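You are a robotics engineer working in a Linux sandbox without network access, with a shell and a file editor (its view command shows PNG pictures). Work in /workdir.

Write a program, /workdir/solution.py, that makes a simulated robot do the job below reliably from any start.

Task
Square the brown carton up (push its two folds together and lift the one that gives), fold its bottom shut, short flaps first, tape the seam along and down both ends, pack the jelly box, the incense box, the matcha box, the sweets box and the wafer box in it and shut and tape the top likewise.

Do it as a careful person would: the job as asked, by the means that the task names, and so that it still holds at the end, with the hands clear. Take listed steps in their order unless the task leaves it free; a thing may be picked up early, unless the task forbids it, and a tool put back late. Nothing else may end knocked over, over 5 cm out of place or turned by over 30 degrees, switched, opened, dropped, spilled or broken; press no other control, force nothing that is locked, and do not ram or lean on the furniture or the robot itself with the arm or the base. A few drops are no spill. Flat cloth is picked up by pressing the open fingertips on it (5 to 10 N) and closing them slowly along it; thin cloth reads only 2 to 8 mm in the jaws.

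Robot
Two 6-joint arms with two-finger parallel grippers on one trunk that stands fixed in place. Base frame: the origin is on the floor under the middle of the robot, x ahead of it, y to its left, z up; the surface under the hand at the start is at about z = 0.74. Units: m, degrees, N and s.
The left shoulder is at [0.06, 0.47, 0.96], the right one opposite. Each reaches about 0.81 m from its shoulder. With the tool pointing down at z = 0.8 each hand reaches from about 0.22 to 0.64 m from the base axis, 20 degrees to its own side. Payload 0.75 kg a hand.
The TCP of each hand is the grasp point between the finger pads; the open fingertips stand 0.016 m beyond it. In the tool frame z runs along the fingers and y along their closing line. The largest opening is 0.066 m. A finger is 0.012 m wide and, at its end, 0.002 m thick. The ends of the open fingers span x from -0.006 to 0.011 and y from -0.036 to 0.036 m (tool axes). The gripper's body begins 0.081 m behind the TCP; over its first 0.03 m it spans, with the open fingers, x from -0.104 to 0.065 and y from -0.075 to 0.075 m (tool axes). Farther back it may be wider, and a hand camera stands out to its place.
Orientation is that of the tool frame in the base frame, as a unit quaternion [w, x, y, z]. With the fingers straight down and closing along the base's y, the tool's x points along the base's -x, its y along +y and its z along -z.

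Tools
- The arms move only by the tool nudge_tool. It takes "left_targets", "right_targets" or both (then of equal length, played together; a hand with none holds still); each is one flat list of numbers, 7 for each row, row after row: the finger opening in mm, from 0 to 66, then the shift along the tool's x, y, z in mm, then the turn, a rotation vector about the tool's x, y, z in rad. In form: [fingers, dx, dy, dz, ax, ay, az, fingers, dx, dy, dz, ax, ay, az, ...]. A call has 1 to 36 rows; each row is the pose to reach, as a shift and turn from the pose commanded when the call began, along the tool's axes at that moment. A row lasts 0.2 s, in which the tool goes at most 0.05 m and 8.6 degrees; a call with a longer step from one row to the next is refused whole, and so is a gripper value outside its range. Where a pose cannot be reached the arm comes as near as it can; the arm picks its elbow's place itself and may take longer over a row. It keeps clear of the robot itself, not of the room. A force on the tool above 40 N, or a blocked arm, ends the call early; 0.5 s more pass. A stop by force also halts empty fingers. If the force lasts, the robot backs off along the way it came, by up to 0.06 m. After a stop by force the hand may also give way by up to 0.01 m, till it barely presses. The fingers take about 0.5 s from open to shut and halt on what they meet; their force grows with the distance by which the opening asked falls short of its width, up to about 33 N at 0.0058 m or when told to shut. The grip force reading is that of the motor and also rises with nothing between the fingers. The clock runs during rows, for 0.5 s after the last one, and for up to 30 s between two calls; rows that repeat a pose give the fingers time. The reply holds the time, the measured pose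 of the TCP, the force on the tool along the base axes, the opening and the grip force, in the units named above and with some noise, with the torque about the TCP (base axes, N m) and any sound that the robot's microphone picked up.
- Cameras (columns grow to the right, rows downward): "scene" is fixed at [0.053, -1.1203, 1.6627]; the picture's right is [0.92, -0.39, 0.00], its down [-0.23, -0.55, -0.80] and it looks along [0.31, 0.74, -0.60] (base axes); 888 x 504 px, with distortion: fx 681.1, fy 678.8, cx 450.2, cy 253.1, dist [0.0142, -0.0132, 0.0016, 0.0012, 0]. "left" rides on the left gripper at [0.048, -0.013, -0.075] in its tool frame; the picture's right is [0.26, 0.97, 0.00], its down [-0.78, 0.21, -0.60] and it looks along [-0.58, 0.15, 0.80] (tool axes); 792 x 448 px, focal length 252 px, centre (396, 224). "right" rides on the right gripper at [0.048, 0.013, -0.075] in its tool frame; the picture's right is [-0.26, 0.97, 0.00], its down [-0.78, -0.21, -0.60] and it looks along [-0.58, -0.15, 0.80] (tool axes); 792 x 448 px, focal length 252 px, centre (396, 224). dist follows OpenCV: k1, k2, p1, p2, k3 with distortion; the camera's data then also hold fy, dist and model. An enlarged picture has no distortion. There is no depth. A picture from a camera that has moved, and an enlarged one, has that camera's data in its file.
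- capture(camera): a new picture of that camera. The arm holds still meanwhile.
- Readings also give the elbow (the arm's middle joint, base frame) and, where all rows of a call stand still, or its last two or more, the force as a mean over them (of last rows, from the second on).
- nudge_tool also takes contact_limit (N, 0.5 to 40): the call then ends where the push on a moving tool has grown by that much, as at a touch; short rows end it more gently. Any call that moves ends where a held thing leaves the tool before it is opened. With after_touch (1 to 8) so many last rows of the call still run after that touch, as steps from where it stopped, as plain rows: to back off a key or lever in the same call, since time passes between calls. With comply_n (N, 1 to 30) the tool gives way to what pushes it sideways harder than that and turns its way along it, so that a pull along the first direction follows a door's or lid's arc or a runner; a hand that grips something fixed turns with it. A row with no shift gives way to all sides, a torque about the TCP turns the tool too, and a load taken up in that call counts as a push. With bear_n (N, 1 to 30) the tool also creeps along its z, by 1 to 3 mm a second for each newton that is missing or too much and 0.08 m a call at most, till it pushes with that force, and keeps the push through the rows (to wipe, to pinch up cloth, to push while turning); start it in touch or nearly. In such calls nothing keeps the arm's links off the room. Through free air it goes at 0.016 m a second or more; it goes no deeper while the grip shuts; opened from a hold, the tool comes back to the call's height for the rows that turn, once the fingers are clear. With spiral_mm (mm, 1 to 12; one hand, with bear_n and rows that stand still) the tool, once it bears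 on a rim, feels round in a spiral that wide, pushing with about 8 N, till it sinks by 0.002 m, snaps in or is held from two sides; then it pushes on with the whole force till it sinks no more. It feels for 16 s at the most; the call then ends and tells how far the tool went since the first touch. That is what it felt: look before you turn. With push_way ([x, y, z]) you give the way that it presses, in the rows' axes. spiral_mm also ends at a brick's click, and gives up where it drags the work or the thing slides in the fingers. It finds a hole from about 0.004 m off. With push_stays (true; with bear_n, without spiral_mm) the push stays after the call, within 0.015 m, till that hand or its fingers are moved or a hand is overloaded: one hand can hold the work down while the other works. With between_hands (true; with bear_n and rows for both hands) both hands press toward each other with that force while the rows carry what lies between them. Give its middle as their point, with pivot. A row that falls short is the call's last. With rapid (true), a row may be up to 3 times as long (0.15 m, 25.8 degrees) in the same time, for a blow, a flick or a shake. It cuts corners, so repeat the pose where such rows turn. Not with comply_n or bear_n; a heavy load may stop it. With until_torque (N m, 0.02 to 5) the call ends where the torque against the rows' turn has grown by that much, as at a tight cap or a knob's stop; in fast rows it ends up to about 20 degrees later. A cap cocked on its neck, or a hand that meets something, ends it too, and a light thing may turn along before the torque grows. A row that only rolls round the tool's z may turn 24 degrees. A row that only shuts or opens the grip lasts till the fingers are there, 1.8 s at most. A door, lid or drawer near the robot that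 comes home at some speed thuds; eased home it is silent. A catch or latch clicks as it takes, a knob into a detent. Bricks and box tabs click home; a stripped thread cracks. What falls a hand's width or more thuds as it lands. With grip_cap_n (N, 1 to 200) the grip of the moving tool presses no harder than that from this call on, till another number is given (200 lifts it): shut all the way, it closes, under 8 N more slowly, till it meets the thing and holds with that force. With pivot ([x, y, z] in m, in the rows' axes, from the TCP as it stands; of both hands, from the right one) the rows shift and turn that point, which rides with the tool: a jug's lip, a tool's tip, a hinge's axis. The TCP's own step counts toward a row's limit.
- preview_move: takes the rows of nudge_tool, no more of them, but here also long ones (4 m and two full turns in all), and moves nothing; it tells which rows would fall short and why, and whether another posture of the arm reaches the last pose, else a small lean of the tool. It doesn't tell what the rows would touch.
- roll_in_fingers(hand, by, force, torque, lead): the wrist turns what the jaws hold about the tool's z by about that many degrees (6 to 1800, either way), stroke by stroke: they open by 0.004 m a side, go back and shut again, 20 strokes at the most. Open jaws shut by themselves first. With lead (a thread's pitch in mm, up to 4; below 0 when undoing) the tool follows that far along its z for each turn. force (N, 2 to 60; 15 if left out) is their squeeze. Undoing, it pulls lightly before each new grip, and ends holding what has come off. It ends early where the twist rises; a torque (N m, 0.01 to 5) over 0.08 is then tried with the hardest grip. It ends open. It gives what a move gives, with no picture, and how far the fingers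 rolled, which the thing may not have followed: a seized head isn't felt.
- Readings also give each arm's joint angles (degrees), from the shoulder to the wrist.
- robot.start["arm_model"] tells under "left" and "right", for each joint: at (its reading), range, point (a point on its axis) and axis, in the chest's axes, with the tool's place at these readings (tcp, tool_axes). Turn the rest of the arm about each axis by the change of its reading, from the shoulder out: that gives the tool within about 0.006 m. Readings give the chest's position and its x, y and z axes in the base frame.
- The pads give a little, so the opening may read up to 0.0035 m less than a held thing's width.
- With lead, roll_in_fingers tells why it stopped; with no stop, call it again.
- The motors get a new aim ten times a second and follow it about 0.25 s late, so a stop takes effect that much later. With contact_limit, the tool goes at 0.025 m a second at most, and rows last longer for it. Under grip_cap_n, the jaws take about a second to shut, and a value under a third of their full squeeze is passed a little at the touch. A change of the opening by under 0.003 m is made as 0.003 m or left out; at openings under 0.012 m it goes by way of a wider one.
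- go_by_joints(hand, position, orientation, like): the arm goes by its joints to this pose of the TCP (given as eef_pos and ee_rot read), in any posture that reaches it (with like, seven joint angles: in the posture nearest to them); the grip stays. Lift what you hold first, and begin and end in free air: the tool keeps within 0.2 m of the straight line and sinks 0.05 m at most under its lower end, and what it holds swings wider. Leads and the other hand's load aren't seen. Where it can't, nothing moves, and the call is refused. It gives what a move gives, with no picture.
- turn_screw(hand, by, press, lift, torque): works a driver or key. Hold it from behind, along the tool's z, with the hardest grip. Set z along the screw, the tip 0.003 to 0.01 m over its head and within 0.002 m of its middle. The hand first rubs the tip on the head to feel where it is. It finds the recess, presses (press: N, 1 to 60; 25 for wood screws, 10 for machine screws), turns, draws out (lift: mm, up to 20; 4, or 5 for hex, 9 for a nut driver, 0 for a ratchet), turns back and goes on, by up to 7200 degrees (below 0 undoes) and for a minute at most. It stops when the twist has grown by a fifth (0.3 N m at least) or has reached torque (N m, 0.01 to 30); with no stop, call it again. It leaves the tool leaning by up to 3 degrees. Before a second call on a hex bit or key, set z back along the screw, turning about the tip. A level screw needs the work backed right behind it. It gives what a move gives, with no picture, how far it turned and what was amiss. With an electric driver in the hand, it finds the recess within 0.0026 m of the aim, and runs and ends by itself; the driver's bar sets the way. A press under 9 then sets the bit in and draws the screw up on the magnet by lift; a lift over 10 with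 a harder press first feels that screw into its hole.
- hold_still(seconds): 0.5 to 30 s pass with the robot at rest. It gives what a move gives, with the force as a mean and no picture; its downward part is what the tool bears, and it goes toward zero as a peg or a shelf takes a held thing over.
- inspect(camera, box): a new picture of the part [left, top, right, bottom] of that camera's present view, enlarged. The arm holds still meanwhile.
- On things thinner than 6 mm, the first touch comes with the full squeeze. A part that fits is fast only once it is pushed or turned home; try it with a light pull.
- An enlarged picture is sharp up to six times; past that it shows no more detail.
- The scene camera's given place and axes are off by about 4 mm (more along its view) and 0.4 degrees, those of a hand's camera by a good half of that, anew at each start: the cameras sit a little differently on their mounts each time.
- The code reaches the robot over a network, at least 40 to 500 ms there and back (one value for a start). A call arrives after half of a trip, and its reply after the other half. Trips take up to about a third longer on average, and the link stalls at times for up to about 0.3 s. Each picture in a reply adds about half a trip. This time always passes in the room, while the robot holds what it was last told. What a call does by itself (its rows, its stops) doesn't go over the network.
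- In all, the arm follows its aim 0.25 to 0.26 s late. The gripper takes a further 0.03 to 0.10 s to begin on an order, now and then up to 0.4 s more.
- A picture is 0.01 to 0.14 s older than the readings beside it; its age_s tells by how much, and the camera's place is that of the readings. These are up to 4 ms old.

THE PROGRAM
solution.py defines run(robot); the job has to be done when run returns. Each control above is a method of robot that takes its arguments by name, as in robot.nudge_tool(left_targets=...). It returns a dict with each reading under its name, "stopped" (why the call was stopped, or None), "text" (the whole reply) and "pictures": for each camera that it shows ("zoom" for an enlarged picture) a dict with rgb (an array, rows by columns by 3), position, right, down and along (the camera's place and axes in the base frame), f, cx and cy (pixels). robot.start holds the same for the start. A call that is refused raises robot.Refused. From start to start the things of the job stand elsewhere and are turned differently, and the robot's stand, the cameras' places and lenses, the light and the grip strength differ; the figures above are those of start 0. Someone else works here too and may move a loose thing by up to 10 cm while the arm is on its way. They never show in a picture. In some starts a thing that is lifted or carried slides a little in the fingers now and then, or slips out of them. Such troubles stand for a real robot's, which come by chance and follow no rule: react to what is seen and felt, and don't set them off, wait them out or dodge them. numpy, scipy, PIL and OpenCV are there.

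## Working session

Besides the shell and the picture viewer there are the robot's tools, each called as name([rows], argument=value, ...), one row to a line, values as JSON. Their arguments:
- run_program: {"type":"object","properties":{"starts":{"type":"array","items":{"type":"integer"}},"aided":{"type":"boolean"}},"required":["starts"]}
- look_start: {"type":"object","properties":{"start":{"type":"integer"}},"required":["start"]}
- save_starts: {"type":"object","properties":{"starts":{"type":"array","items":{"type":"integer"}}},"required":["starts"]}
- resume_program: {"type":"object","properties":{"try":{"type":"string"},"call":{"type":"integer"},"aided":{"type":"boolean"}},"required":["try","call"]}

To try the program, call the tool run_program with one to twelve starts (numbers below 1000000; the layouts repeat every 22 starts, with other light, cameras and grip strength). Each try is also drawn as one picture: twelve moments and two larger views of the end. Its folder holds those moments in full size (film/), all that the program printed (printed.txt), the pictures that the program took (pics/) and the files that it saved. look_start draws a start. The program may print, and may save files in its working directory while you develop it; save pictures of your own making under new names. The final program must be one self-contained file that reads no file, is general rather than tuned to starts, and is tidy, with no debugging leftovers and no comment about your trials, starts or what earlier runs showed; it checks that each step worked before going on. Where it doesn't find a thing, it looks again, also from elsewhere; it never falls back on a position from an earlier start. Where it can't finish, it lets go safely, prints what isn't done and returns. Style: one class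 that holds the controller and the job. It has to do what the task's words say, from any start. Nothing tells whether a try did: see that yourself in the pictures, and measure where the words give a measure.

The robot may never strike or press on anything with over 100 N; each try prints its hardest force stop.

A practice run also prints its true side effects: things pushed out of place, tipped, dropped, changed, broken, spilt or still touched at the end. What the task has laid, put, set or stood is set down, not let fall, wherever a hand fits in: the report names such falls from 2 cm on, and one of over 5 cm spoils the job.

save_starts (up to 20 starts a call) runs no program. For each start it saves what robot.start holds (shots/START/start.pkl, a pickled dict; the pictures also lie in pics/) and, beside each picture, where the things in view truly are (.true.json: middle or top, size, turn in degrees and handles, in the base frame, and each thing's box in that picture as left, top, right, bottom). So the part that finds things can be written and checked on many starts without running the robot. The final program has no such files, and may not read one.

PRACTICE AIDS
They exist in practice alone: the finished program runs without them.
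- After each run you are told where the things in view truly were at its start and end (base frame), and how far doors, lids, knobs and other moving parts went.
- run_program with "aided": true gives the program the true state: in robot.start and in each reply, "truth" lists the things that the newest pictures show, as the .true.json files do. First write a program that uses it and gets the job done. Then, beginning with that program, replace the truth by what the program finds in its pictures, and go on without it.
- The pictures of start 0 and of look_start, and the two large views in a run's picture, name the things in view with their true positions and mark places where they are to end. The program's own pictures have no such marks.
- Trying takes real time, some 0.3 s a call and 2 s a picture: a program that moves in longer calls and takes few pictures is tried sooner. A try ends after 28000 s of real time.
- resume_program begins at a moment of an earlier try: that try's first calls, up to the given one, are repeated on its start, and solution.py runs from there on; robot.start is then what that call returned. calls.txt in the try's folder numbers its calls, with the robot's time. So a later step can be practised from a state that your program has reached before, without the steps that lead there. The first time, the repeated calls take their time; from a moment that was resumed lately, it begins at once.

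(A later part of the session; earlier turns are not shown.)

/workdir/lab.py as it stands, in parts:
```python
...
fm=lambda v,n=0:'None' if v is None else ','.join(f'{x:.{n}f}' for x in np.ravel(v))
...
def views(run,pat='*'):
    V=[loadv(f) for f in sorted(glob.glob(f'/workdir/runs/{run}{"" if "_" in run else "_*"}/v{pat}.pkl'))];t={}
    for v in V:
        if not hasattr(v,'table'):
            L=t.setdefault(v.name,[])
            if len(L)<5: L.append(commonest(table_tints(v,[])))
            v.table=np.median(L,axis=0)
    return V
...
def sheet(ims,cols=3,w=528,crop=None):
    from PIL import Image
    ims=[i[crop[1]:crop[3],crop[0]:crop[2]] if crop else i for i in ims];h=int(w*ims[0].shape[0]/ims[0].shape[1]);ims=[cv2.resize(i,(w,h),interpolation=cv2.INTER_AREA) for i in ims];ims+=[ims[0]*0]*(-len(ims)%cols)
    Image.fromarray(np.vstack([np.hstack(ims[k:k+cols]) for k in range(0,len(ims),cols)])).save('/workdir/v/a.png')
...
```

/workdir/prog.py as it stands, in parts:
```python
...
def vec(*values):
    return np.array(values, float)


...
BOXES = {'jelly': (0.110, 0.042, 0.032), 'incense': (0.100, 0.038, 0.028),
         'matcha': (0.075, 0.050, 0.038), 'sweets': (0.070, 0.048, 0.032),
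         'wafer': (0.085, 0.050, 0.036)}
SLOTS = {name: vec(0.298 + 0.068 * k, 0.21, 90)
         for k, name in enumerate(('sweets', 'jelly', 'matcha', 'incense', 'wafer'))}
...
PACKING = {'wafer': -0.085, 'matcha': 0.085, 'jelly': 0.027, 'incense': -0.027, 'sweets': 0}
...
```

```bash
cd /workdir && cat lab.py && grep -n "" runs/114_start209/log.txt | sed -n '1,400p' | cut -c1-220 | grep -v "^[0-9]*:.*nudge" | head -120
```

```text
"dev harness: logs calls, pictures and truth around prog.Packer"
import sys,pickle,time,glob,traceback
sys.path.insert(0,'/workdir')
from prog import *
import prog
np.set_printoptions(precision=4,suppress=True,linewidth=170)
fm=lambda v,n=0:'None' if v is None else ','.join(f'{x:.{n}f}' for x in np.ravel(v))
class Lab(Packer):
    quiet=False
    def __init__(s,robot,state=None):
        if state:
            r,t=state.split(':');s.__dict__.update(pickle.load(open(glob.glob(f'/workdir/runs/{r}{"" if "_" in r else "_*"}/st_{t}.pkl')[0],'rb')));s.robot=robot;s.sounds=[]
            s.__dict__.setdefault('seen',True);s.__dict__.setdefault('searched',{});s.__dict__.pop('gauge',0);s.__dict__.setdefault('sightings',[]);s.__dict__.setdefault('recalibrated',True)
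            if 'gun' not in vars(s): s.gun,s.gun_out,s.gun_home=s.gun_home,s.gun_place is not None,s.gun_place
        else:
            s.n=0;s.T={};s.now={};s.k=0;s.note(robot.start);super().__init__(robot)
    def note(s,r):
        if 'truth' in r: s.now={t['name'].replace('brown carton ',''):t for t in r['truth']};s.T.update(s.now)
        for l in r['text'].split('\n'):
            if any(k in l.lower() for k in('sound','heard','stop','short')) and not l.startswith('stops so') and not(s.quiet and set(l.replace(',','').split()[1:])=={'rip'}): print(f'   !{s.n}',l[:170])
    def call(s,control,**a):
        s.n+=1
        try: r=super().call(control,**a)
        except RuntimeError:
            if 'like' in a: print('   refused',s.n,a['hand'],fm(s.read_joints(a['hand'])),'->',fm(np.delete(a['like'],2)),'at',fm(s.reply[a['hand']+'_eef_pos'],3),'->',fm(a['position'],3))
            raise
        s.note(r)
        if 'out of reach' in r['text'] or r.get('stopped'): print('     q',*[fm(s.read_joints(h))+' F'+fm(r[h+'_ft_force']) for h in HANDS if h+'_targets' in a])
        return r
    def picture(s,camera):
        v=super().picture(camera);d={k:x for k,x in vars(v).items() if k in('name','given','pose','rgb','focal','centre','dist','joints','table')}
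        d['mask']=np.packbits(np.isnan(v.log[...,0]));d['truth']=dict(s.T);d['now']=list(s.now);d['call']=s.n;d['tag']=getattr(s,'tag','')
        pickle.dump(d,open(f'v{s.n:04d}_{camera}.pkl','wb'));return v
    def save(s,name):
        d={k:v for k,v in vars(s).items() if k!='robot'};d['reply']={k:v for k,v in s.reply.items() if k!='pictures'}
        pickle.dump(d,open(f'st_{name}.pkl','wb'));print(f'[{name} call {s.n} t={s.reply["clock"]:.0f}]')
def loadv(f):
    d=f if isinstance(f,dict) else pickle.load(open(f,'rb'));v=SimpleNamespace(**d);v.log=np.log(v.rgb.astype(np.float32)+6);v.log[np.unpackbits(v.mask)[:v.log[...,0].size].reshape(v.log.shape[:2])>0]=np.nan;v.file='' if f is d else f
    v.soft=cv2.GaussianBlur(v.log,(0,0),1.0);v.tint=v.soft@np.float32([[1,1],[-1.9,0],[0.9,-1]]);return v
def views(run,pat='*'):
    V=[loadv(f) for f in sorted(glob.glob(f'/workdir/runs/{run}{"" if "_" in run else "_*"}/v{pat}.pkl'))];t={}
    for v in V:
        if not hasattr(v,'table'):
            L=t.setdefault(v.name,[])
            if len(L)<5: L.append(commonest(table_tints(v,[])))
            v.table=np.median(L,axis=0)
    return V
def draw(v,shape,others=(),col=(0,0,255),im=None):
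    im=v.rgb.copy() if im is None else im
    for u in project(v,rims(shape)[0][seen_rims(v,shape,list(others))]):
        if np.abs(u).max()<3000: cv2.circle(im,(int(u[0]*4-2),int(u[1]*4-2)),3,col,-1,cv2.LINE_AA,2)
    return im
def sheet(ims,cols=3,w=528,crop=None):
    from PIL import Image
    ims=[i[crop[1]:crop[3],crop[0]:crop[2]] if crop else i for i in ims];h=int(w*ims[0].shape[0]/ims[0].shape[1]);ims=[cv2.resize(i,(w,h),interpolation=cv2.INTER_AREA) for i in ims];ims+=[ims[0]*0]*(-len(ims)%cols)
    Image.fromarray(np.vstack([np.hstack(ims[k:k+cols]) for k in range(0,len(ims),cols)])).save('/workdir/v/a.png')
class Fake:
    "kinematic stand-in for the robot"
    class Refused(Exception): pass
    def __init__(s,k):
        s.start=pickle.load(open(f'/workdir/shots/{k}/start.pkl','rb'));s.r={k:v for k,v in s.start.items() if k!='pictures'};s.r['text']='';s.t=0
        s.q={h:np.delete(vec(*s.r[h+'_joint angles']),2) for h in HANDS};s.mount={h:inverse(links(h,s.q[h])[2])@camera_frame(s.start['pictures'][h]) for h in HANDS}
    def out(s):
        for h in HANDS:
            q=s.q[h]+sag(h,s.q[h]);T=links(h,q)[2];s.r[h+'_joint angles']=list(np.insert(q,2,0));s.r[h+'_eef_pos']=list(T[:3,3]);s.r[h+'_ee_rot']=list(np.roll(Rotation.from_matrix(T[:3,:3]).as_quat(),1))
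        s.r['clock']=s.t;return dict(s.r)
    def go_by_joints(s,hand,position,orientation,like): q=np.delete(vec(*like),2);s.t+=1+np.abs(q-s.q[hand]).max()/45;s.q[hand]=q;return s.out()
    def hold_still(s,seconds): s.t+=seconds;return s.out()
    def nudge_tool(s,**a):
        for h in HANDS:
            if h+'_targets' in a:
                T=links(h,s.q[h])[2];rows=np.reshape(a[h+'_targets'],(-1,7))
                for r in rows: s.q[h]=min(solve(h,T@pose(r[1:4]/1000,spin(np.degrees(r[4:])))),key=lambda q:np.abs(q-s.q[h]).max())
                s.r[h+'_opening']=r[0]/1000
        s.t+=0.2*len(rows)+0.8;return s.out()
    def capture(s,camera):
        p=dict(s.start['pictures'][camera])
        if camera in HANDS: T=links(camera,s.q[camera]+sag(camera,s.q[camera]))[2]@s.mount[camera];p.update(position=T[:3,3],right=T[:3,0],down=T[:3,1],along=T[:3,2])
        return dict(pictures={camera:p},text='')
def cal(k):
    V=views(f'065_start{k}');s=Packer(Fake(k));E,flat=pickle.load(open(f'runs/065_start{k}/cal.pkl','rb'))
    for h in HANDS: s.arms[h].errors=E[h] if isinstance(E,dict) else E[HANDS.index(h)]
    for v in V[1:]: v.pose=s.true_camera(v.name,v.joints,v.given)
    return s,V,flat
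def cparts(w,fl={}):
    TH=BOARD;e=vec(cos(w),0,sin(w));c0=vec(-.11,0,TH/2);c1=vec(.11,0,TH/2);c2=c1+.15*e;c3=c0+.15*e;out={}
    for n,a,b,hh in(('front',c0,c1,.0505),('right',c1,c2,.0465),('back',c2,c3,.0505),('left',c3,c0,.0465)):
        t=unit(b-a);inn=np.cross(t,Y);m=(a+b)/2-inn*TH/2;out[n+' wall' if n!='front' else 'brown carton']=m
        for e_,sg in(('top',1),('bottom',-1)):
            k=f'{n} {e_} flap';f=fl.get(k,0);out[k]=m+vec(0,sg*hh,0)+.0382*(vec(0,sg,0)*cos(f)+inn*sin(f))
    return out
def ctrue(N,w0=90):
    "true carton from truth: root, axes, corner, middle"
    w=next((t['now'] if n!='back wall' else 180-t['now'] for n,t in N.items() if n.endswith('wall')),w0)
    P=cparts(w,{n:t['now'] for n,t in N.items() if 'flap' in n});ks=[k for k in P if k in N]
    if len(ks)<3: return None
    A=np.array([P[k] for k in ks]);B=np.array([N[k]['centre'] for k in ks]);R=Rotation.align_vectors(B-B.mean(0),A-A.mean(0))[0].as_matrix();c=B.mean(0)-R@A.mean(0)
    return c,R,w,c+R@vec(.075*cos(w),0,.075*sin(w)+BOARD/2)
def ctext(N):
    r=ctrue(N)
    if r is None: return 'unseen'
    c,R,w,m=r;up=int(np.abs(R[2]).argmax())
    return (f'root {fm(c[:2]*1000)}' if up==2 else f'mid {fm(m*1000)}')+f' yaw {bearing(R[:,0]):.1f} {"-+"[int(R[2,up]>0)]}{"uvn"[up]} tilt {np.degrees(np.arccos(abs(R[2,up]))):.0f} w {w:.0f} '+' '.join(f"{''.join(x[0] for x in n.split()[:2])}={t['now']:.0f}" for n,t in sorted(N.items()) if 'flap' in n and abs(t['now'])>2.5)
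def traced(cls,names):
    "print a line after each of these methods"
    for name,show in names.items():
        def wrapm(f,name,show):
            def g(s,*a,**k):
                try: r=f(s,*a,**k)
                except RuntimeError as e: print(f'#{s.n} {name} RAISED {e}');raise
                x=show(s,r,*a)
                if x is not None: print(f'#{s.n} {name} {x}')
                return r
            return g
        setattr(cls,name,wrapm(getattr(cls,name),name,show))
def boxerr(s,n):
    t=s.T.get(n+' box');b=s.boxes[n]
    return f"{fm((b.values[:2]-t['centre'][:2])*1000)},{wrap(b.values[2]-t['yaw'],180):.0f}"+(f" tilt{t['tilt']}" if t['tilt'] else '') if t else '?'
def gtext(g): z=g[:3,2];return f'{np.degrees(np.arctan2(z[0],-z[2])):.0f}/{np.degrees(np.arcsin(z[1])):.0f}'
traced(Lab,{'shift_box':lambda s,r,n,h,g,p:f'{n} {h[0]} {gtext(g)} off {fm((s.boxes[n].values-p)[:2]*1000)},{wrap((s.boxes[n].values-p)[2],180):.0f} err {boxerr(s,n)}',
 'rake_box':lambda s,r,n,h,w,o:f'{n} {h[0]} pull {fm((w[3]-w[2])[:2,3]*1000)} now {fm(s.boxes[n].values*(1000,1000,1))} err {boxerr(s,n)}',
 'find_boxes':lambda s,r:' '.join(f'{n[0]}:{boxerr(s,n)}' for n in BOXES if not s.is_inside(n)),
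 'see_lying':lambda s,r,*a:f'{fm(s.lying*(1000,1000,1,1))} | {ctext(s.now)}','calibrate':lambda s,r,*a:f'{fm(s.lying*(1000,1000,1,1),1)} | {ctext(s.now)}'})

def strue(N,old):
    "truth as standing values"
    r=ctrue(N,old[3])
    if r is None: return None
    c,R,w,m=r
    if abs(R[2,1])<.9: return None
    end='top' if R[2,1]>0 else 'bottom';yaw=bearing(R[:,0]);v=vec(m[0],m[1],yaw,w if end=='bottom' else 180-w,*[np.nan]*4)
    if wrap(yaw+65)**2>8100: v[2]=wrap(yaw+180)
    for n,t in N.items():
        if n.endswith(end+' flap'):
            P=cparts(w);o=R@(P[n.split()[0]+' wall' if not n.startswith('front') else 'brown carton']-vec(.075*cos(w),0,.075*sin(w)));v[4+int(round((bearing(o)-v[2]+90)/90))%4]=t['now']
    return v
def _see(s,f=Lab.see_standing):
    s.tag=dict(height=s.height,before=s.standing.copy(),others=s.obstacles('carton'));f(s);s.tag='';t=strue(s.now,s.standing)
    if t is None: print(f'#{s.n} see',fm(s.standing*SC),'|',ctext(s.now));return
    t=np.where(np.isnan(t),s.standing,t);print(f'#{s.n} true',fm(t*SC),'err',fm((s.standing-t)*SC),f'score {SCORES[-1]:.0f}','taped'*bool(s.taped),'' if abs(ctrue(s.now)[1][2,1])>.997 else ctext(s.now))
    if getattr(s,'cheat',0): s.note_standing(s.height,t-s.bias)
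SC=vec(1000,1000,1,1,1,1,1,1);Lab.see_standing=_see;Lab.bias=0
def why(s,h,way):
    "postures along a way, both branches, ignoring slack"
    P=filled(way)
    for q in s.postures(h,way[0]):
        o=[]
        for T in P:
            S=s.postures(h,T)
            if not S: o.append('OUT '+fm(T[:3,3]*1000));break
            q1=min(S,key=lambda x:np.abs(x-q).max());j=np.abs(q1-q).max();q=q1
            if any(T is W or np.allclose(T,W,atol=1e-6) for W in way): o.append(f'{slack(h,q):.0f}'+(f'({fm(q)})' if slack(h,q)<3 or abs(q[4])<5 else ''))
            if j>70: o.append('JUMP')
        print(h,*o)

def gtrue(s):
    "true gun in the right hand: H (mm), theta, a"
    g=s.now.get('red tape gun')
    if not g: return 'gun unseen'
    B=inverse(s.tool('right'));H=apply(B,vec(*g['handles'][0]));v=apply(B,vec(*g['centre']))-H
    return f"H {fm(H*1000)} th {np.degrees(np.arctan2(v[0],v[2])):.1f} a {np.degrees(np.arcsin(abs(v[1])/norm(v)))-10:.1f} o {s.read_opening('right')*1000:.1f}"
def btrue(s,n):
    t=s.now.get(n+' box')
    return f"{n} {fm(apply(inverse(s.carton),vec(*t['centre']))*1000)} yaw {wrap(t['yaw']-s.standing[2]-90,180):.0f} tilt {t['tilt']}" if t else n+' unseen'
traced(Lab,{'see_held_gun':lambda s,r,*a:gtrue(s)+f' est {fm(s.gun_in_hand[:3,3]*1000)} {bearing(s.gun_in_hand[[2,0],0]):.1f}','has_tail':lambda s,r,h:f'{h} {r}','find_gun':lambda s,r:gerr(s),'put_gun_back':lambda s,r,*a:gerr(s),'tip_gun_over':lambda s,r,*a:f'{r} '+gerr(s),'slide_gun':lambda s,r,g:gerr(s),'reseat_box':lambda s,r,n:n,'fetch_box':lambda s,r,n,f:n,'see_packed':lambda s,r,N:'; '.join(btrue(s,k)+(' e'+boxerr(s,k))*(k==N) for k in BOXES if s.boxes[k].base>TABLE and(k==N or N=='sweets'))+' | '+ctext(s.now)[:32],
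 'wedge_short_flaps':lambda s,r,*a:ctext(s.now)})
Lab.quiet=True
traced(Lab,{'roll_tape':lambda s,r,n:n+' '+''.join(x[0] for x in r)})

SCORES=[];_ms=prog.match_standing
def _m(*a):
    r=_ms(*a);SCORES.append(r[0])
    if r[0]<=90: print('   low score',round(r[0]))
    return r
prog.match_standing=_m
def gerr(s):
    g=s.T.get('red tape gun');return f"at {fm(s.gun[:2,3]*1000)},{bearing(s.gun[:,0]):.0f} true {fm(vec(*g['handles'][0])*1000)},{g['yaw']} tilt {g['tilt']}"
NAMES="cal found parked stand shut taped over packed shut2 done".split()
def _stages(s,f=Lab.stages):
    def saving(step,name):
        def g(): step();s.save(name)
        return g
    S=[(t,saving(step,n)) for (t,step),n in zip(f(s),NAMES)];return S[s.first:s.last]
Lab.stages=_stages
def main(robot,state=None,last=None,cls=Lab,first=None,**flags):
    "run the job with the log in a file"
    out=sys.stdout;sys.stdout=open('log.txt','w',buffering=1);t0=time.process_time()
    try:
        s=cls(robot,state);s.__dict__.update(flags)
        s.first=NAMES.index(first) if first else NAMES.index(state.split(':')[1])+1 if state else 0;s.last=NAMES.index(last)+1 if last else None
        s.work()
    except Exception: traceback.print_exc(file=sys.stdout)
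    finally: sys.stdout.close();sys.stdout=out
    L=open('log.txt').read().strip().split('\n');print(L[-1][:150],'| troubles',sum(l.startswith('Trouble') for l in L),f'cpu {time.process_time()-t0:.0f}')

class Step(Lab):
    "splits moves into short calls and prints the truth after each"
    on=0;chunk=3
    def tipc(s,h):
        F=level(*s.lying[:3]) if s.carton is None else s.carton
        return f"{h[0]} tip {fm(apply(inverse(F)@s.tool(h),.016*Z)*1000)} lag {fm((s.aim(h)-s.tool(h))[:3,3]@F[:3,:3]*1000)} o{s.read_opening(h)*1000:.0f}"
    def send(s,begin,rows,options):
        if not s.on: return super().send(begin,rows,options)
        n=super().send(begin,rows[:s.chunk],options);F=level(*s.lying[:3]) if s.carton is None else s.carton
        print(f' {s.n}',*[f"{h[0]} tip {fm(apply(inverse(F)@s.tool(h),.016*Z)*1000)} F {fm(vec(*s.reply[h+'_ft_force'])@F[:3,:3])} o{s.read_opening(h)*1000:.0f}" for h in HANDS],'|',ctext(s.now));return n
def pick(robot,*states):
    "the saved state that this resumed try begins at"
    def off(st):
        r,t=st.split(':');R=pickle.load(open(glob.glob(f'/workdir/runs/{r}{"" if "_" in r else "_*"}/st_{t}.pkl')[0],'rb'))['reply']
        return sum(np.abs(vec(*R[h+'_joint angles'])-robot.start[h+'_joint angles']).sum() for h in HANDS)
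    return min(states,key=off)
def adopt(s,robot):
    "take over the arms' state at a resumed call that has no saved state"
    s.reply=robot.start;s.note(robot.start)
    for h in HANDS: s.lose_track(h);s.arms[h].opening=s.read_opening(h)

def picview(f,s=None,posture=ASIDE):
    "a view from a plain run's picture (hand's own mask only; arms at posture for the scene)"
    import json;from PIL import Image
    d=json.load(open(f[:-4]+'.json'));name=f[:-4].split('_')[-1]
    v=SimpleNamespace(name=name,given=camera_frame(d),pose=camera_frame(d),rgb=np.array(Image.open(f).convert('RGB')),focal=vec(d['f'],d.get('fy',d['f'])),centre=vec(d['cx'],d['cy']),dist=d.get('dist'))
    s=s or Packer(Fake(0))
    if name in HANDS:
        tool=v.given@inverse(s.arms[name].mount);Q=solve(name,tool);v.joints=min(Q,key=lambda q:-slack(name,q)) if Q else None
        hulls=[apply(tool,h) for h in hand_hulls(name,WIDE)]
    else: hulls=[h for hand in HANDS for h in s.hulls(hand,posture,WIDE)]
    develop(v,hulls);return v
def picsheet(run,nums,cols=3,w=600):
    from PIL import Image
    ims=[]
    for n in nums:
        f=glob.glob(f'/workdir/runs/{run}/pics/{n:03d}_*.png')[0];im=cv2.resize(np.array(Image.open(f).convert('RGB')),(792,448));cv2.putText(im,f.split('/')[-1][:-4],(5,440),0,1,(255,255,0),2);ims.append(im)
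    sheet(ims,cols=cols,w=w)
1:#52 calibrate 421.3,-266.7,-119.4,2.0 | root 427,-265 yaw -119.2 +n tilt 0 w 2 
2:[cal call 52 t=163]
3:#57 find_gun at 325,-706,14 true 330,-707,769,14.0 tilt 0
4:#61 find_boxes j:-3,0,-1 i:-5,-2,-0 m:-4,-1,-1 s:-3,1,-0 w:-3,1,0
5:[found call 61 t=217]
6:#74 shift_box sweets l 0/0 off 1,1,0 err -4,-0,-1
7:#86 shift_box wafer l 0/0 off 3,-1,0 err -2,-3,-1
8:#98 shift_box jelly l 0/0 off 1,2,0 err -3,-1,0
9:#110 shift_box matcha l 24/-5 off 0,2,1 err -4,-2,-0
10:#123 shift_box incense r -24/5 off 1,-0,1 err -5,-0,-0
11:#136 shift_box incense l 0/0 off 1,1,0 err -3,-3,-1
12:[parked call 136 t=368]
13:#143 see_lying 436,-173,-107,2 | root 441,-171 yaw -107.2 +n tilt 0 w 2 
14:#150 see_lying 422,-163,-98,2 | root 427,-162 yaw -97.6 +n tilt 0 w 2 
15:#157 see_lying 418,-165,-96,2 | root 423,-163 yaw -95.8 +n tilt 0 w 2 
16:#164 see_lying 412,-155,-91,2 | root 417,-153 yaw -90.7 +n tilt 0 w 2 
17:#190 calibrate 412.0,-154.5,-90.9,2.0 | root 417,-153 yaw -90.7 +n tilt 0 w 2 
18:#212 see_lying 421,-144,-91,22 | root 426,-142 yaw -90.4 +n tilt 0 w 22 
19:#226 see_lying 423,-150,-90,88 | root 428,-148 yaw -89.7 +n tilt 0 w 88 
20:#239 true 362,-36,-89,86,-1,0,0,-0 err -5,-1,-0,0,2,-1,-0,-0 score 200  
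21:[stand call 239 t=698]
22:#251 true 364,-39,-89,91,-1,-1,0,-0 err -5,-1,0,-0,2,-1,-0,-0 score 226  
23:#261 true 365,-38,-89,90,-1,78,0,77 err -5,-1,-0,-0,1,1,-0,3 score 193  
24:#274 wedge_short_flaps mid 365,-37,866 yaw 90.9 -v tilt 0 w 90 lb=93 rb=92
25:#294 true 362,-39,-91,90,53,87,52,87 err -7,-1,-0,1,2,0,1,3 score 204  
26:[shut call 294 t=870]
27:#305 true 391,-140,-39,87,52,89,52,89 err -6,-1,-0,-0,0,0,2,3 score 168  
28:#315 see_held_gun H -20,1,-25 th 44.1 a 0.5 o 21.8 est -23,0,-31 43.9
29:#320 see_held_gun H -25,-3,-24 th 44.1 a 1.0 o 21.8 est -23,0,-32 43.6
30:#322 roll_tape start r
31:#323 roll_tape first end rrr
32:   !327 heard: snap, rip
33:#327 roll_tape seam rrrrrrsr
34:#328 roll_tape second end rr
35:   !329 heard: snap
36:#337 put_gun_back at 334,-708,16 true 338,-709,769,16.0 tilt 0
37:   low score 90
38:#341 true 391,-130,-35,90,89,90,90,90 err -7,-1,-0,0,-1,-2,-2,-2 score 90  
39:#351 see_held_gun H -18,1,-25 th 42.9 a 0.5 o 21.8 est -20,0,-32 42.2
40:#356 see_held_gun H -20,-4,-27 th 38.0 a 0.8 o 21.8 est -17,0,-35 37.5
41:#358 roll_tape start r
42:#359 roll_tape first end rrrr
43:#363 roll_tape seam rrrrrrrr
44:#364 roll_tape second end r
45:   !365 heard: snap
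46:#373 put_gun_back at 327,-708,15 true 331,-708,769,14.0 tilt 0
47:#377 true 395,-124,-33,90,89,90,90,90 err -7,-1,-0,1,-1,-2,-2,-2 score 97 taped 
48:#379 has_tail left True
49:#381 has_tail right True
50:[taped call 381 t=1211]
51:#391 true 377,-148,-90,90,89,90,90,90 err -5,-2,-0,-0,-1,-2,-2,-2 score 136 taped 
52:#410 true 380,-148,-91,90,1,0,-1,-0 err -6,-1,-0,0,-1,-0,0,1 score 201  
53:[over call 410 t=1303]
54:#420 true 358,0,-89,90,1,0,-1,-0 err -4,-2,-0,-0,-1,-2,-0,-2 score 223  
55:#429 true 357,-1,-91,90,-31,0,-33,-0 err -5,-2,-0,-0,-1,-2,2,-1 score 262  
56:#448 see_packed wafer -29,-6,-27 yaw 0 tilt 6 e-4,-3,-0 tilt6 | mid 357,-1,793 yaw 89.1 +v tilt 
57:#464 see_packed wafer -90,-4,-26 yaw 0 tilt 1 e-3,-1,-0 tilt1 | mid 356,2,793 yaw 88.6 +v tilt 1
58:   !472 stopped in row 3 (left hand): the held thing left the tool; the commanded pose is now the measured one
59:     q 34,29,93,1,57,122 F5,-3,2
60:Trouble: a move was cut short: stopped in row 3 (left hand): the held thing left the tool; the commanded pose is now the measured one
61:#481 true 356,2,-91,90,-30,0,-30,-0 err -4,-1,-0,-1,-2,0,3,-2 score 249  
62:#487 find_boxes j:-3,-2,-1 i:-3,-2,-1 m:-3,-1,-1 s:-3,-1,-1
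63:#487 see_packed  | mid 356,2,793 yaw 88.6 +v tilt 1
64:#497 true 385,-197,-90,90,-30,0,-30,-0 err -5,-1,-0,1,-1,0,1,-3 score 230  
65:#514 shift_box incense l 0/0 off -1,-1,0 err -5,-2,0
66:#526 shift_box incense l 0/0 off 1,1,0 err -3,-2,0
67:#538 shift_box incense l 0/0 off -1,-1,0 err -5,-2,0
68:#550 shift_box incense l 0/0 off 1,-0,1 err -3,-2,-0
69:#562 shift_box incense l 0/0 off -1,0,0 err -5,-1,0
70:#574 shift_box incense l 0/0 off 1,0,0 err -3,-3,0
71:#586 shift_box incense l 0/0 off -2,0,-0 err -5,-2,-0
72:#598 shift_box incense l 0/0 off 1,-1,0 err -3,-2,0
73:#610 shift_box incense l 0/0 off -2,-0,0 err -5,-1,0
74:#622 shift_box incense l 0/0 off 1,0,0 err -3,-3,0
75:#634 shift_box incense l 0/0 off -2,0,0 err -5,-2,-1
76:#646 shift_box incense l 0/0 off 1,-0,0 err -3,-2,0
77:#658 shift_box incense l 0/0 off -2,-0,0 err -5,-2,0
78:#670 shift_box incense l 0/0 off 0,1,0 err -3,-3,0
79:#682 shift_box incense l 0/0 off -2,-1,-0 err -4,-2,-0
80:#694 shift_box incense l 0/0 off 0,2,0 err -3,-3,0
81:#706 shift_box incense l 0/0 off -2,-0,0 err -5,-1,-1
82:#718 shift_box incense l 0/0 off 1,0,0 err -3,-3,0
83:#730 shift_box incense l 0/0 off -3,-0,-0 err -5,-1,-0
84:#742 shift_box incense l 0/0 off -0,3,0 err -3,-3,0
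85:#754 shift_box incense l 0/0 off -2,-0,0 err -5,-1,-1
86:#766 shift_box incense l 0/0 off -1,3,1 err -3,-2,-0
87:#778 shift_box incense l 0/0 off -2,-2,0 err -5,-2,0
88:#790 shift_box incense l 0/0 off -1,2,0 err -3,-2,0
89:#802 shift_box incense l 0/0 off -3,-1,0 err -5,-2,-1
90:#814 shift_box incense l 0/0 off -1,1,0 err -3,-2,0
91:#826 shift_box incense l 0/0 off -4,1,0 err -5,-1,-1
92:#838 shift_box incense l 0/0 off -1,1,0 err -3,-3,0
93:#850 shift_box incense l 0/0 off -3,-1,-0 err -5,-2,-0
94:#862 shift_box incense l 0/0 off 0,2,1 err -3,-2,-0
95:#862 fetch_box RAISED the boxes could not be set aside
96:Trouble: the boxes could not be set aside
97:#868 true 385,-197,-90,90,-30,0,-30,-0 err -6,-2,0,-0,0,0,2,-0 score 237  
98:#878 true 359,1,-88,90,-30,0,-30,-0 err -5,-2,-0,-0,-0,0,-3,-0 score 239  
99:#880 see_packed  | mid 359,1,793 yaw 91.7 +v tilt 1
100:#891 true 384,-197,-89,90,-30,0,-30,-0 err -5,-1,0,-0,-2,-0,2,-0 score 241  
101:#904 shift_box incense l 0/0 off -3,1,0 err -4,-1,-1
102:#916 shift_box incense l 0/0 off -1,1,1 err -3,-3,-0
103:#928 shift_box incense l 0/0 off -3,-1,0 err -5,-2,0
104:#940 shift_box incense l 0/0 off -1,1,0 err -3,-3,0
105:#952 shift_box incense l 0/0 off -3,-1,-0 err -5,-1,-0
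106:#964 shift_box incense l 0/0 off -1,1,0 err -3,-2,0
107:#976 shift_box incense l 0/0 off -3,-1,1 err -5,-2,-0
108:#988 shift_box incense l 0/0 off -1,2,0 err -3,-2,0
109:#1000 shift_box incense l 0/0 off -3,-1,1 err -5,-2,-0
110:   !1007 stopped in row 4 (left hand): the held thing left the tool; the commanded pose is now the measured one
111:     q 57,43,67,0,69,-175 F2,-3,1
112:#1007 shift_box RAISED a move was cut short: stopped in row 4 (left hand): the held thing left the tool; the commanded pose is now the measured one
113:Trouble: a move was cut short: stopped in row 4 (left hand): the held thing left the tool; the commanded pose is now the measured one
114:#1016 find_boxes j:-3,-1,-1 i:-3,-0,1 m:-3,-1,-1 s:-4,-1,-1
115:#1028 shift_box incense l 0/0 off 1,-0,0 err -3,-2,0
116:#1040 shift_box incense l 0/0 off -3,0,0 err -5,-2,0
117:#1052 shift_box incense l 0/0 off 0,1,0 err -3,-2,0
118:#1064 shift_box incense l 0/0 off -1,-1,0 err -5,-2,0
119:#1076 shift_box incense l 0/0 off 0,0,0 err -3,-3,0
120:#1088 shift_box incense l 0/0 off -2,-1,0 err -5,-2,0
```

```bash
cd /workdir && cat > /tmp/a.py <<'E'
from lab import *
V=views('114_start209','04[6-9]*')
for v in V:
    print(v.call,v.name,[(n,fm(vec(*t['centre'])*1000),t['yaw'],t['tilt'],t.get('size')) for n,t in v.truth.items() if n.endswith('box') and n in v.now])
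sheet([v.rgb for v in V if v.name=='left'][:6])
print(SLOTS,BOXES,PACKING)
E
python - < /tmp/a.py; sed -n '120,400p' runs/114_start209/log.txt | grep -v "shift_box incense" | cut -c1-200 | head -40
```

```text
464 left [('jelly box', '370,213,756', 90.0, 0, [0.11, 0.042, 0.032]), ('incense box', '506,214,754', -89.0, 0, [0.1, 0.038, 0.028]), ('matcha box', '438,214,759', 91.0, 0, [0.075, 0.05, 0.038]), ('sweets box', '303,211,756', -89.0, 0, [0.07, 0.048, 0.032]), ('wafer box', '350,87,766', -1.0, 1, [0.085, 0.05, 0.036])]
467 left [('jelly box', '370,213,756', 90.0, 0, [0.11, 0.042, 0.032]), ('incense box', '506,214,754', -89.0, 0, [0.1, 0.038, 0.028]), ('matcha box', '438,214,759', 91.0, 0, [0.075, 0.05, 0.038]), ('sweets box', '303,211,756', -89.0, 0, [0.07, 0.048, 0.032]), ('wafer box', '350,87,766', -1.0, 1, [0.085, 0.05, 0.036])]
469 left [('jelly box', '370,213,756', 90.0, 0, [0.11, 0.042, 0.032]), ('incense box', '506,214,754', -89.0, 0, [0.1, 0.038, 0.028]), ('matcha box', '438,214,759', 91.0, 0, [0.075, 0.05, 0.038]), ('sweets box', '303,211,756', -89.0, 0, [0.07, 0.048, 0.032]), ('wafer box', '350,87,766', -1.0, 1, [0.085, 0.05, 0.036])]
479 left [('jelly box', '363,214,756', 93.0, 0, [0.11, 0.042, 0.032]), ('incense box', '506,214,754', -89.0, 0, [0.1, 0.038, 0.028]), ('matcha box', '409,210,759', 93.0, 0, [0.075, 0.05, 0.038]), ('sweets box', '303,211,756', -89.0, 0, [0.07, 0.048, 0.032]), ('wafer box', '350,87,766', -1.0, 1, [0.085, 0.05, 0.036])]
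481 right [('jelly box', '363,214,756', 93.0, 0, [0.11, 0.042, 0.032]), ('incense box', '506,214,754', -89.0, 0, [0.1, 0.038, 0.028]), ('matcha box', '409,210,759', 93.0, 0, [0.075, 0.05, 0.038]), ('sweets box', '303,211,756', -89.0, 0, [0.07, 0.048, 0.032]), ('wafer box', '350,87,766', -1.0, 1, [0.085, 0.05, 0.036])]
483 left [('jelly box', '363,214,756', 93.0, 0, [0.11, 0.042, 0.032]), ('incense box', '506,214,754', -89.0, 0, [0.1, 0.038, 0.028]), ('matcha box', '409,210,759', 93.0, 0, [0.075, 0.05, 0.038]), ('sweets box', '303,211,756', -89.0, 0, [0.07, 0.048, 0.032]), ('wafer box', '350,87,766', -1.0, 1, [0.085, 0.05, 0.036])]
487 left [('jelly box', '363,214,756', 93.0, 0, [0.11, 0.042, 0.032]), ('incense box', '506,214,754', -89.0, 0, [0.1, 0.038, 0.028]), ('matcha box', '409,210,759', 93.0, 0, [0.075, 0.05, 0.038]), ('sweets box', '303,211,756', -89.0, 0, [0.07, 0.048, 0.032]), ('wafer box', '350,87,766', -1.0, 1, [0.085, 0.05, 0.036])]
495 left [('jelly box', '363,214,756', 93.0, 0, [0.11, 0.042, 0.032]), ('incense box', '506,214,754', -89.0, 0, [0.1, 0.038, 0.028]), ('matcha box', '409,210,759', 93.0, 0, [0.075, 0.05, 0.038]), ('sweets box', '303,211,756', -89.0, 0, [0.07, 0.048, 0.032]), ('wafer box', '377,-112,766', 0.0, 1, [0.085, 0.05, 0.036])]
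497 right [('jelly box', '363,214,756', 93.0, 0, [0.11, 0.042, 0.032]), ('incense box', '506,214,754', -89.0, 0, [0.1, 0.038, 0.028]), ('matcha box', '409,210,759', 93.0, 0, [0.075, 0.05, 0.038]), ('sweets box', '303,211,756', -89.0, 0, [0.07, 0.048, 0.032]), ('wafer box', '377,-112,766', 0.0, 1, [0.085, 0.05, 0.036])]
{'sweets': array([ 0.298,  0.21 , 90.   ]), 'jelly': array([ 0.366,  0.21 , 90.   ]), 'matcha': array([ 0.434,  0.21 , 90.   ]), 'incense': array([ 0.502,  0.21 , 90.   ]), 'wafer': array([ 0.57,  0.21, 90.  ])} {'jelly': (0.11, 0.042, 0.032), 'incense': (0.1, 0.038, 0.028), 'matcha': (0.075, 0.05, 0.038), 'sweets': (0.07, 0.048, 0.032), 'wafer': (0.085, 0.05, 0.036)} {'wafer': -0.085, 'matcha': 0.085, 'jelly': 0.027, 'incense': -0.027, 'sweets': 0}
   !1203 stopped in row 4 (left hand): the held thing left the tool; the commanded pose is now the measured one
     q 30,39,75,1,65,-62 F5,-3,1
#1203 shift_box RAISED a move was cut short: stopped in row 4 (left hand): the held thing left the tool; the commanded pose is now the measured one
Trouble: a move was cut short: stopped in row 4 (left hand): the held thing left the tool; the commanded pose is now the measured one
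#1212 find_boxes j:-4,-2,-1 i:-5,-1,-0 m:-4,-1,-0 s:-4,-1,-1
#1262 fetch_box RAISED the boxes could not be set aside
Trouble: the boxes could not be set aside
#1268 true 384,-197,-89,90,-30,0,-30,-0 err -6,-2,-0,0,-1,0,1,-0 score 251  
#1278 true 358,2,-89,90,-30,0,-30,-0 err -4,-2,-0,0,-2,-0,2,-0 score 227  
#1280 see_packed  | mid 358,2,793 yaw 90.5 +v tilt 1
#1291 true 383,-197,-90,90,-30,0,-30,-0 err -5,-2,-0,0,-1,0,1,-0 score 236  
   !1576 stopped in row 4 (left hand): the held thing left the tool; the commanded pose is now the measured one
     q 57,43,68,0,68,-175 F2,-3,2
#1576 shift_box RAISED a move was cut short: stopped in row 4 (left hand): the held thing left the tool; the commanded pose is now the measured one
Trouble: a move was cut short: stopped in row 4 (left hand): the held thing left the tool; the commanded pose is now the measured one
#1585 find_boxes j:-3,-1,-1 i:-4,-1,1 m:-3,-1,-0 s:-3,-1,-1
   !1652 stopped in row 4 (left hand): the held thing left the tool; the commanded pose is now the measured one
     q 30,39,74,1,66,-62 F-2,2,-0
#1652 shift_box RAISED a move was cut short: stopped in row 4 (left hand): the held thing left the tool; the commanded pose is now the measured one
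Trouble: a move was cut short: stopped in row 4 (left hand): the held thing left the tool; the commanded pose is now the measured one
#1661 find_boxes j:-3,-2,-1 i:-4,-1,0 m:-3,-1,-1 s:-3,-1,-1
#1661 fetch_box RAISED the boxes could not be set aside
Trouble: the boxes could not be set aside
#1667 true 383,-197,-90,90,-30,0,-30,-0 err -5,-2,0,-1,0,0,-0,-1 score 231  
#1677 true 358,1,-90,90,-30,0,-30,-0 err -4,-2,-0,0,-1,1,-3,-0 score 232  
#1679 see_packed  | mid 358,1,793 yaw 90.3 +v tilt 1
#1689 true 384,-197,-90,90,-30,0,-30,-0 err -6,-2,-0,0,-1,0,1,-0 score 236  
   !1772 stopped in row 4 (left hand): the held thing left the tool; the commanded pose is now the measured one
     q 30,40,74,1,66,-63 F5,-3,1
#1772 shift_box RAISED a move was cut short: stopped in row 4 (left hand): the held thing left the tool; the commanded pose is now the measured one
Trouble: a move was cut short: stopped in row 4 (left hand): the held thing left the tool; the commanded pose is now the measured one
#1781 find_boxes j:-4,-2,-1 i:-3,-2,-0 m:-3,-1,-0 s:-3,-1,-1
#2057 fetch_box RAISED the boxes could not be set aside
Trouble: the boxes could not be set aside
#2064 true 384,-197,-90,90,-30,0,-30,-0 err -5,-2,-0,-0,-2,-0,2,-0 score 223  
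#2074 true 357,1,-89,90,-30,0,-30,-0 err -4,-2,-0,-0,0,-0,-1,-0 score 226  
#2076 see_packed  | mid 357,1,793 yaw 90.8 +v tilt 1
#2086 true 382,-197,-90,90,-30,0,-30,-0 err -5,-2,-0,1,-1,0,1,-0 score 221  
#2093 find_boxes j:-3,-2,-1 i:-3,-1,-0 m:-3,-1,-1 s:-3,-1,-1
   !2436 stopped in row 4 (left hand): the held thing left the tool; the commanded pose is now the measured one
```

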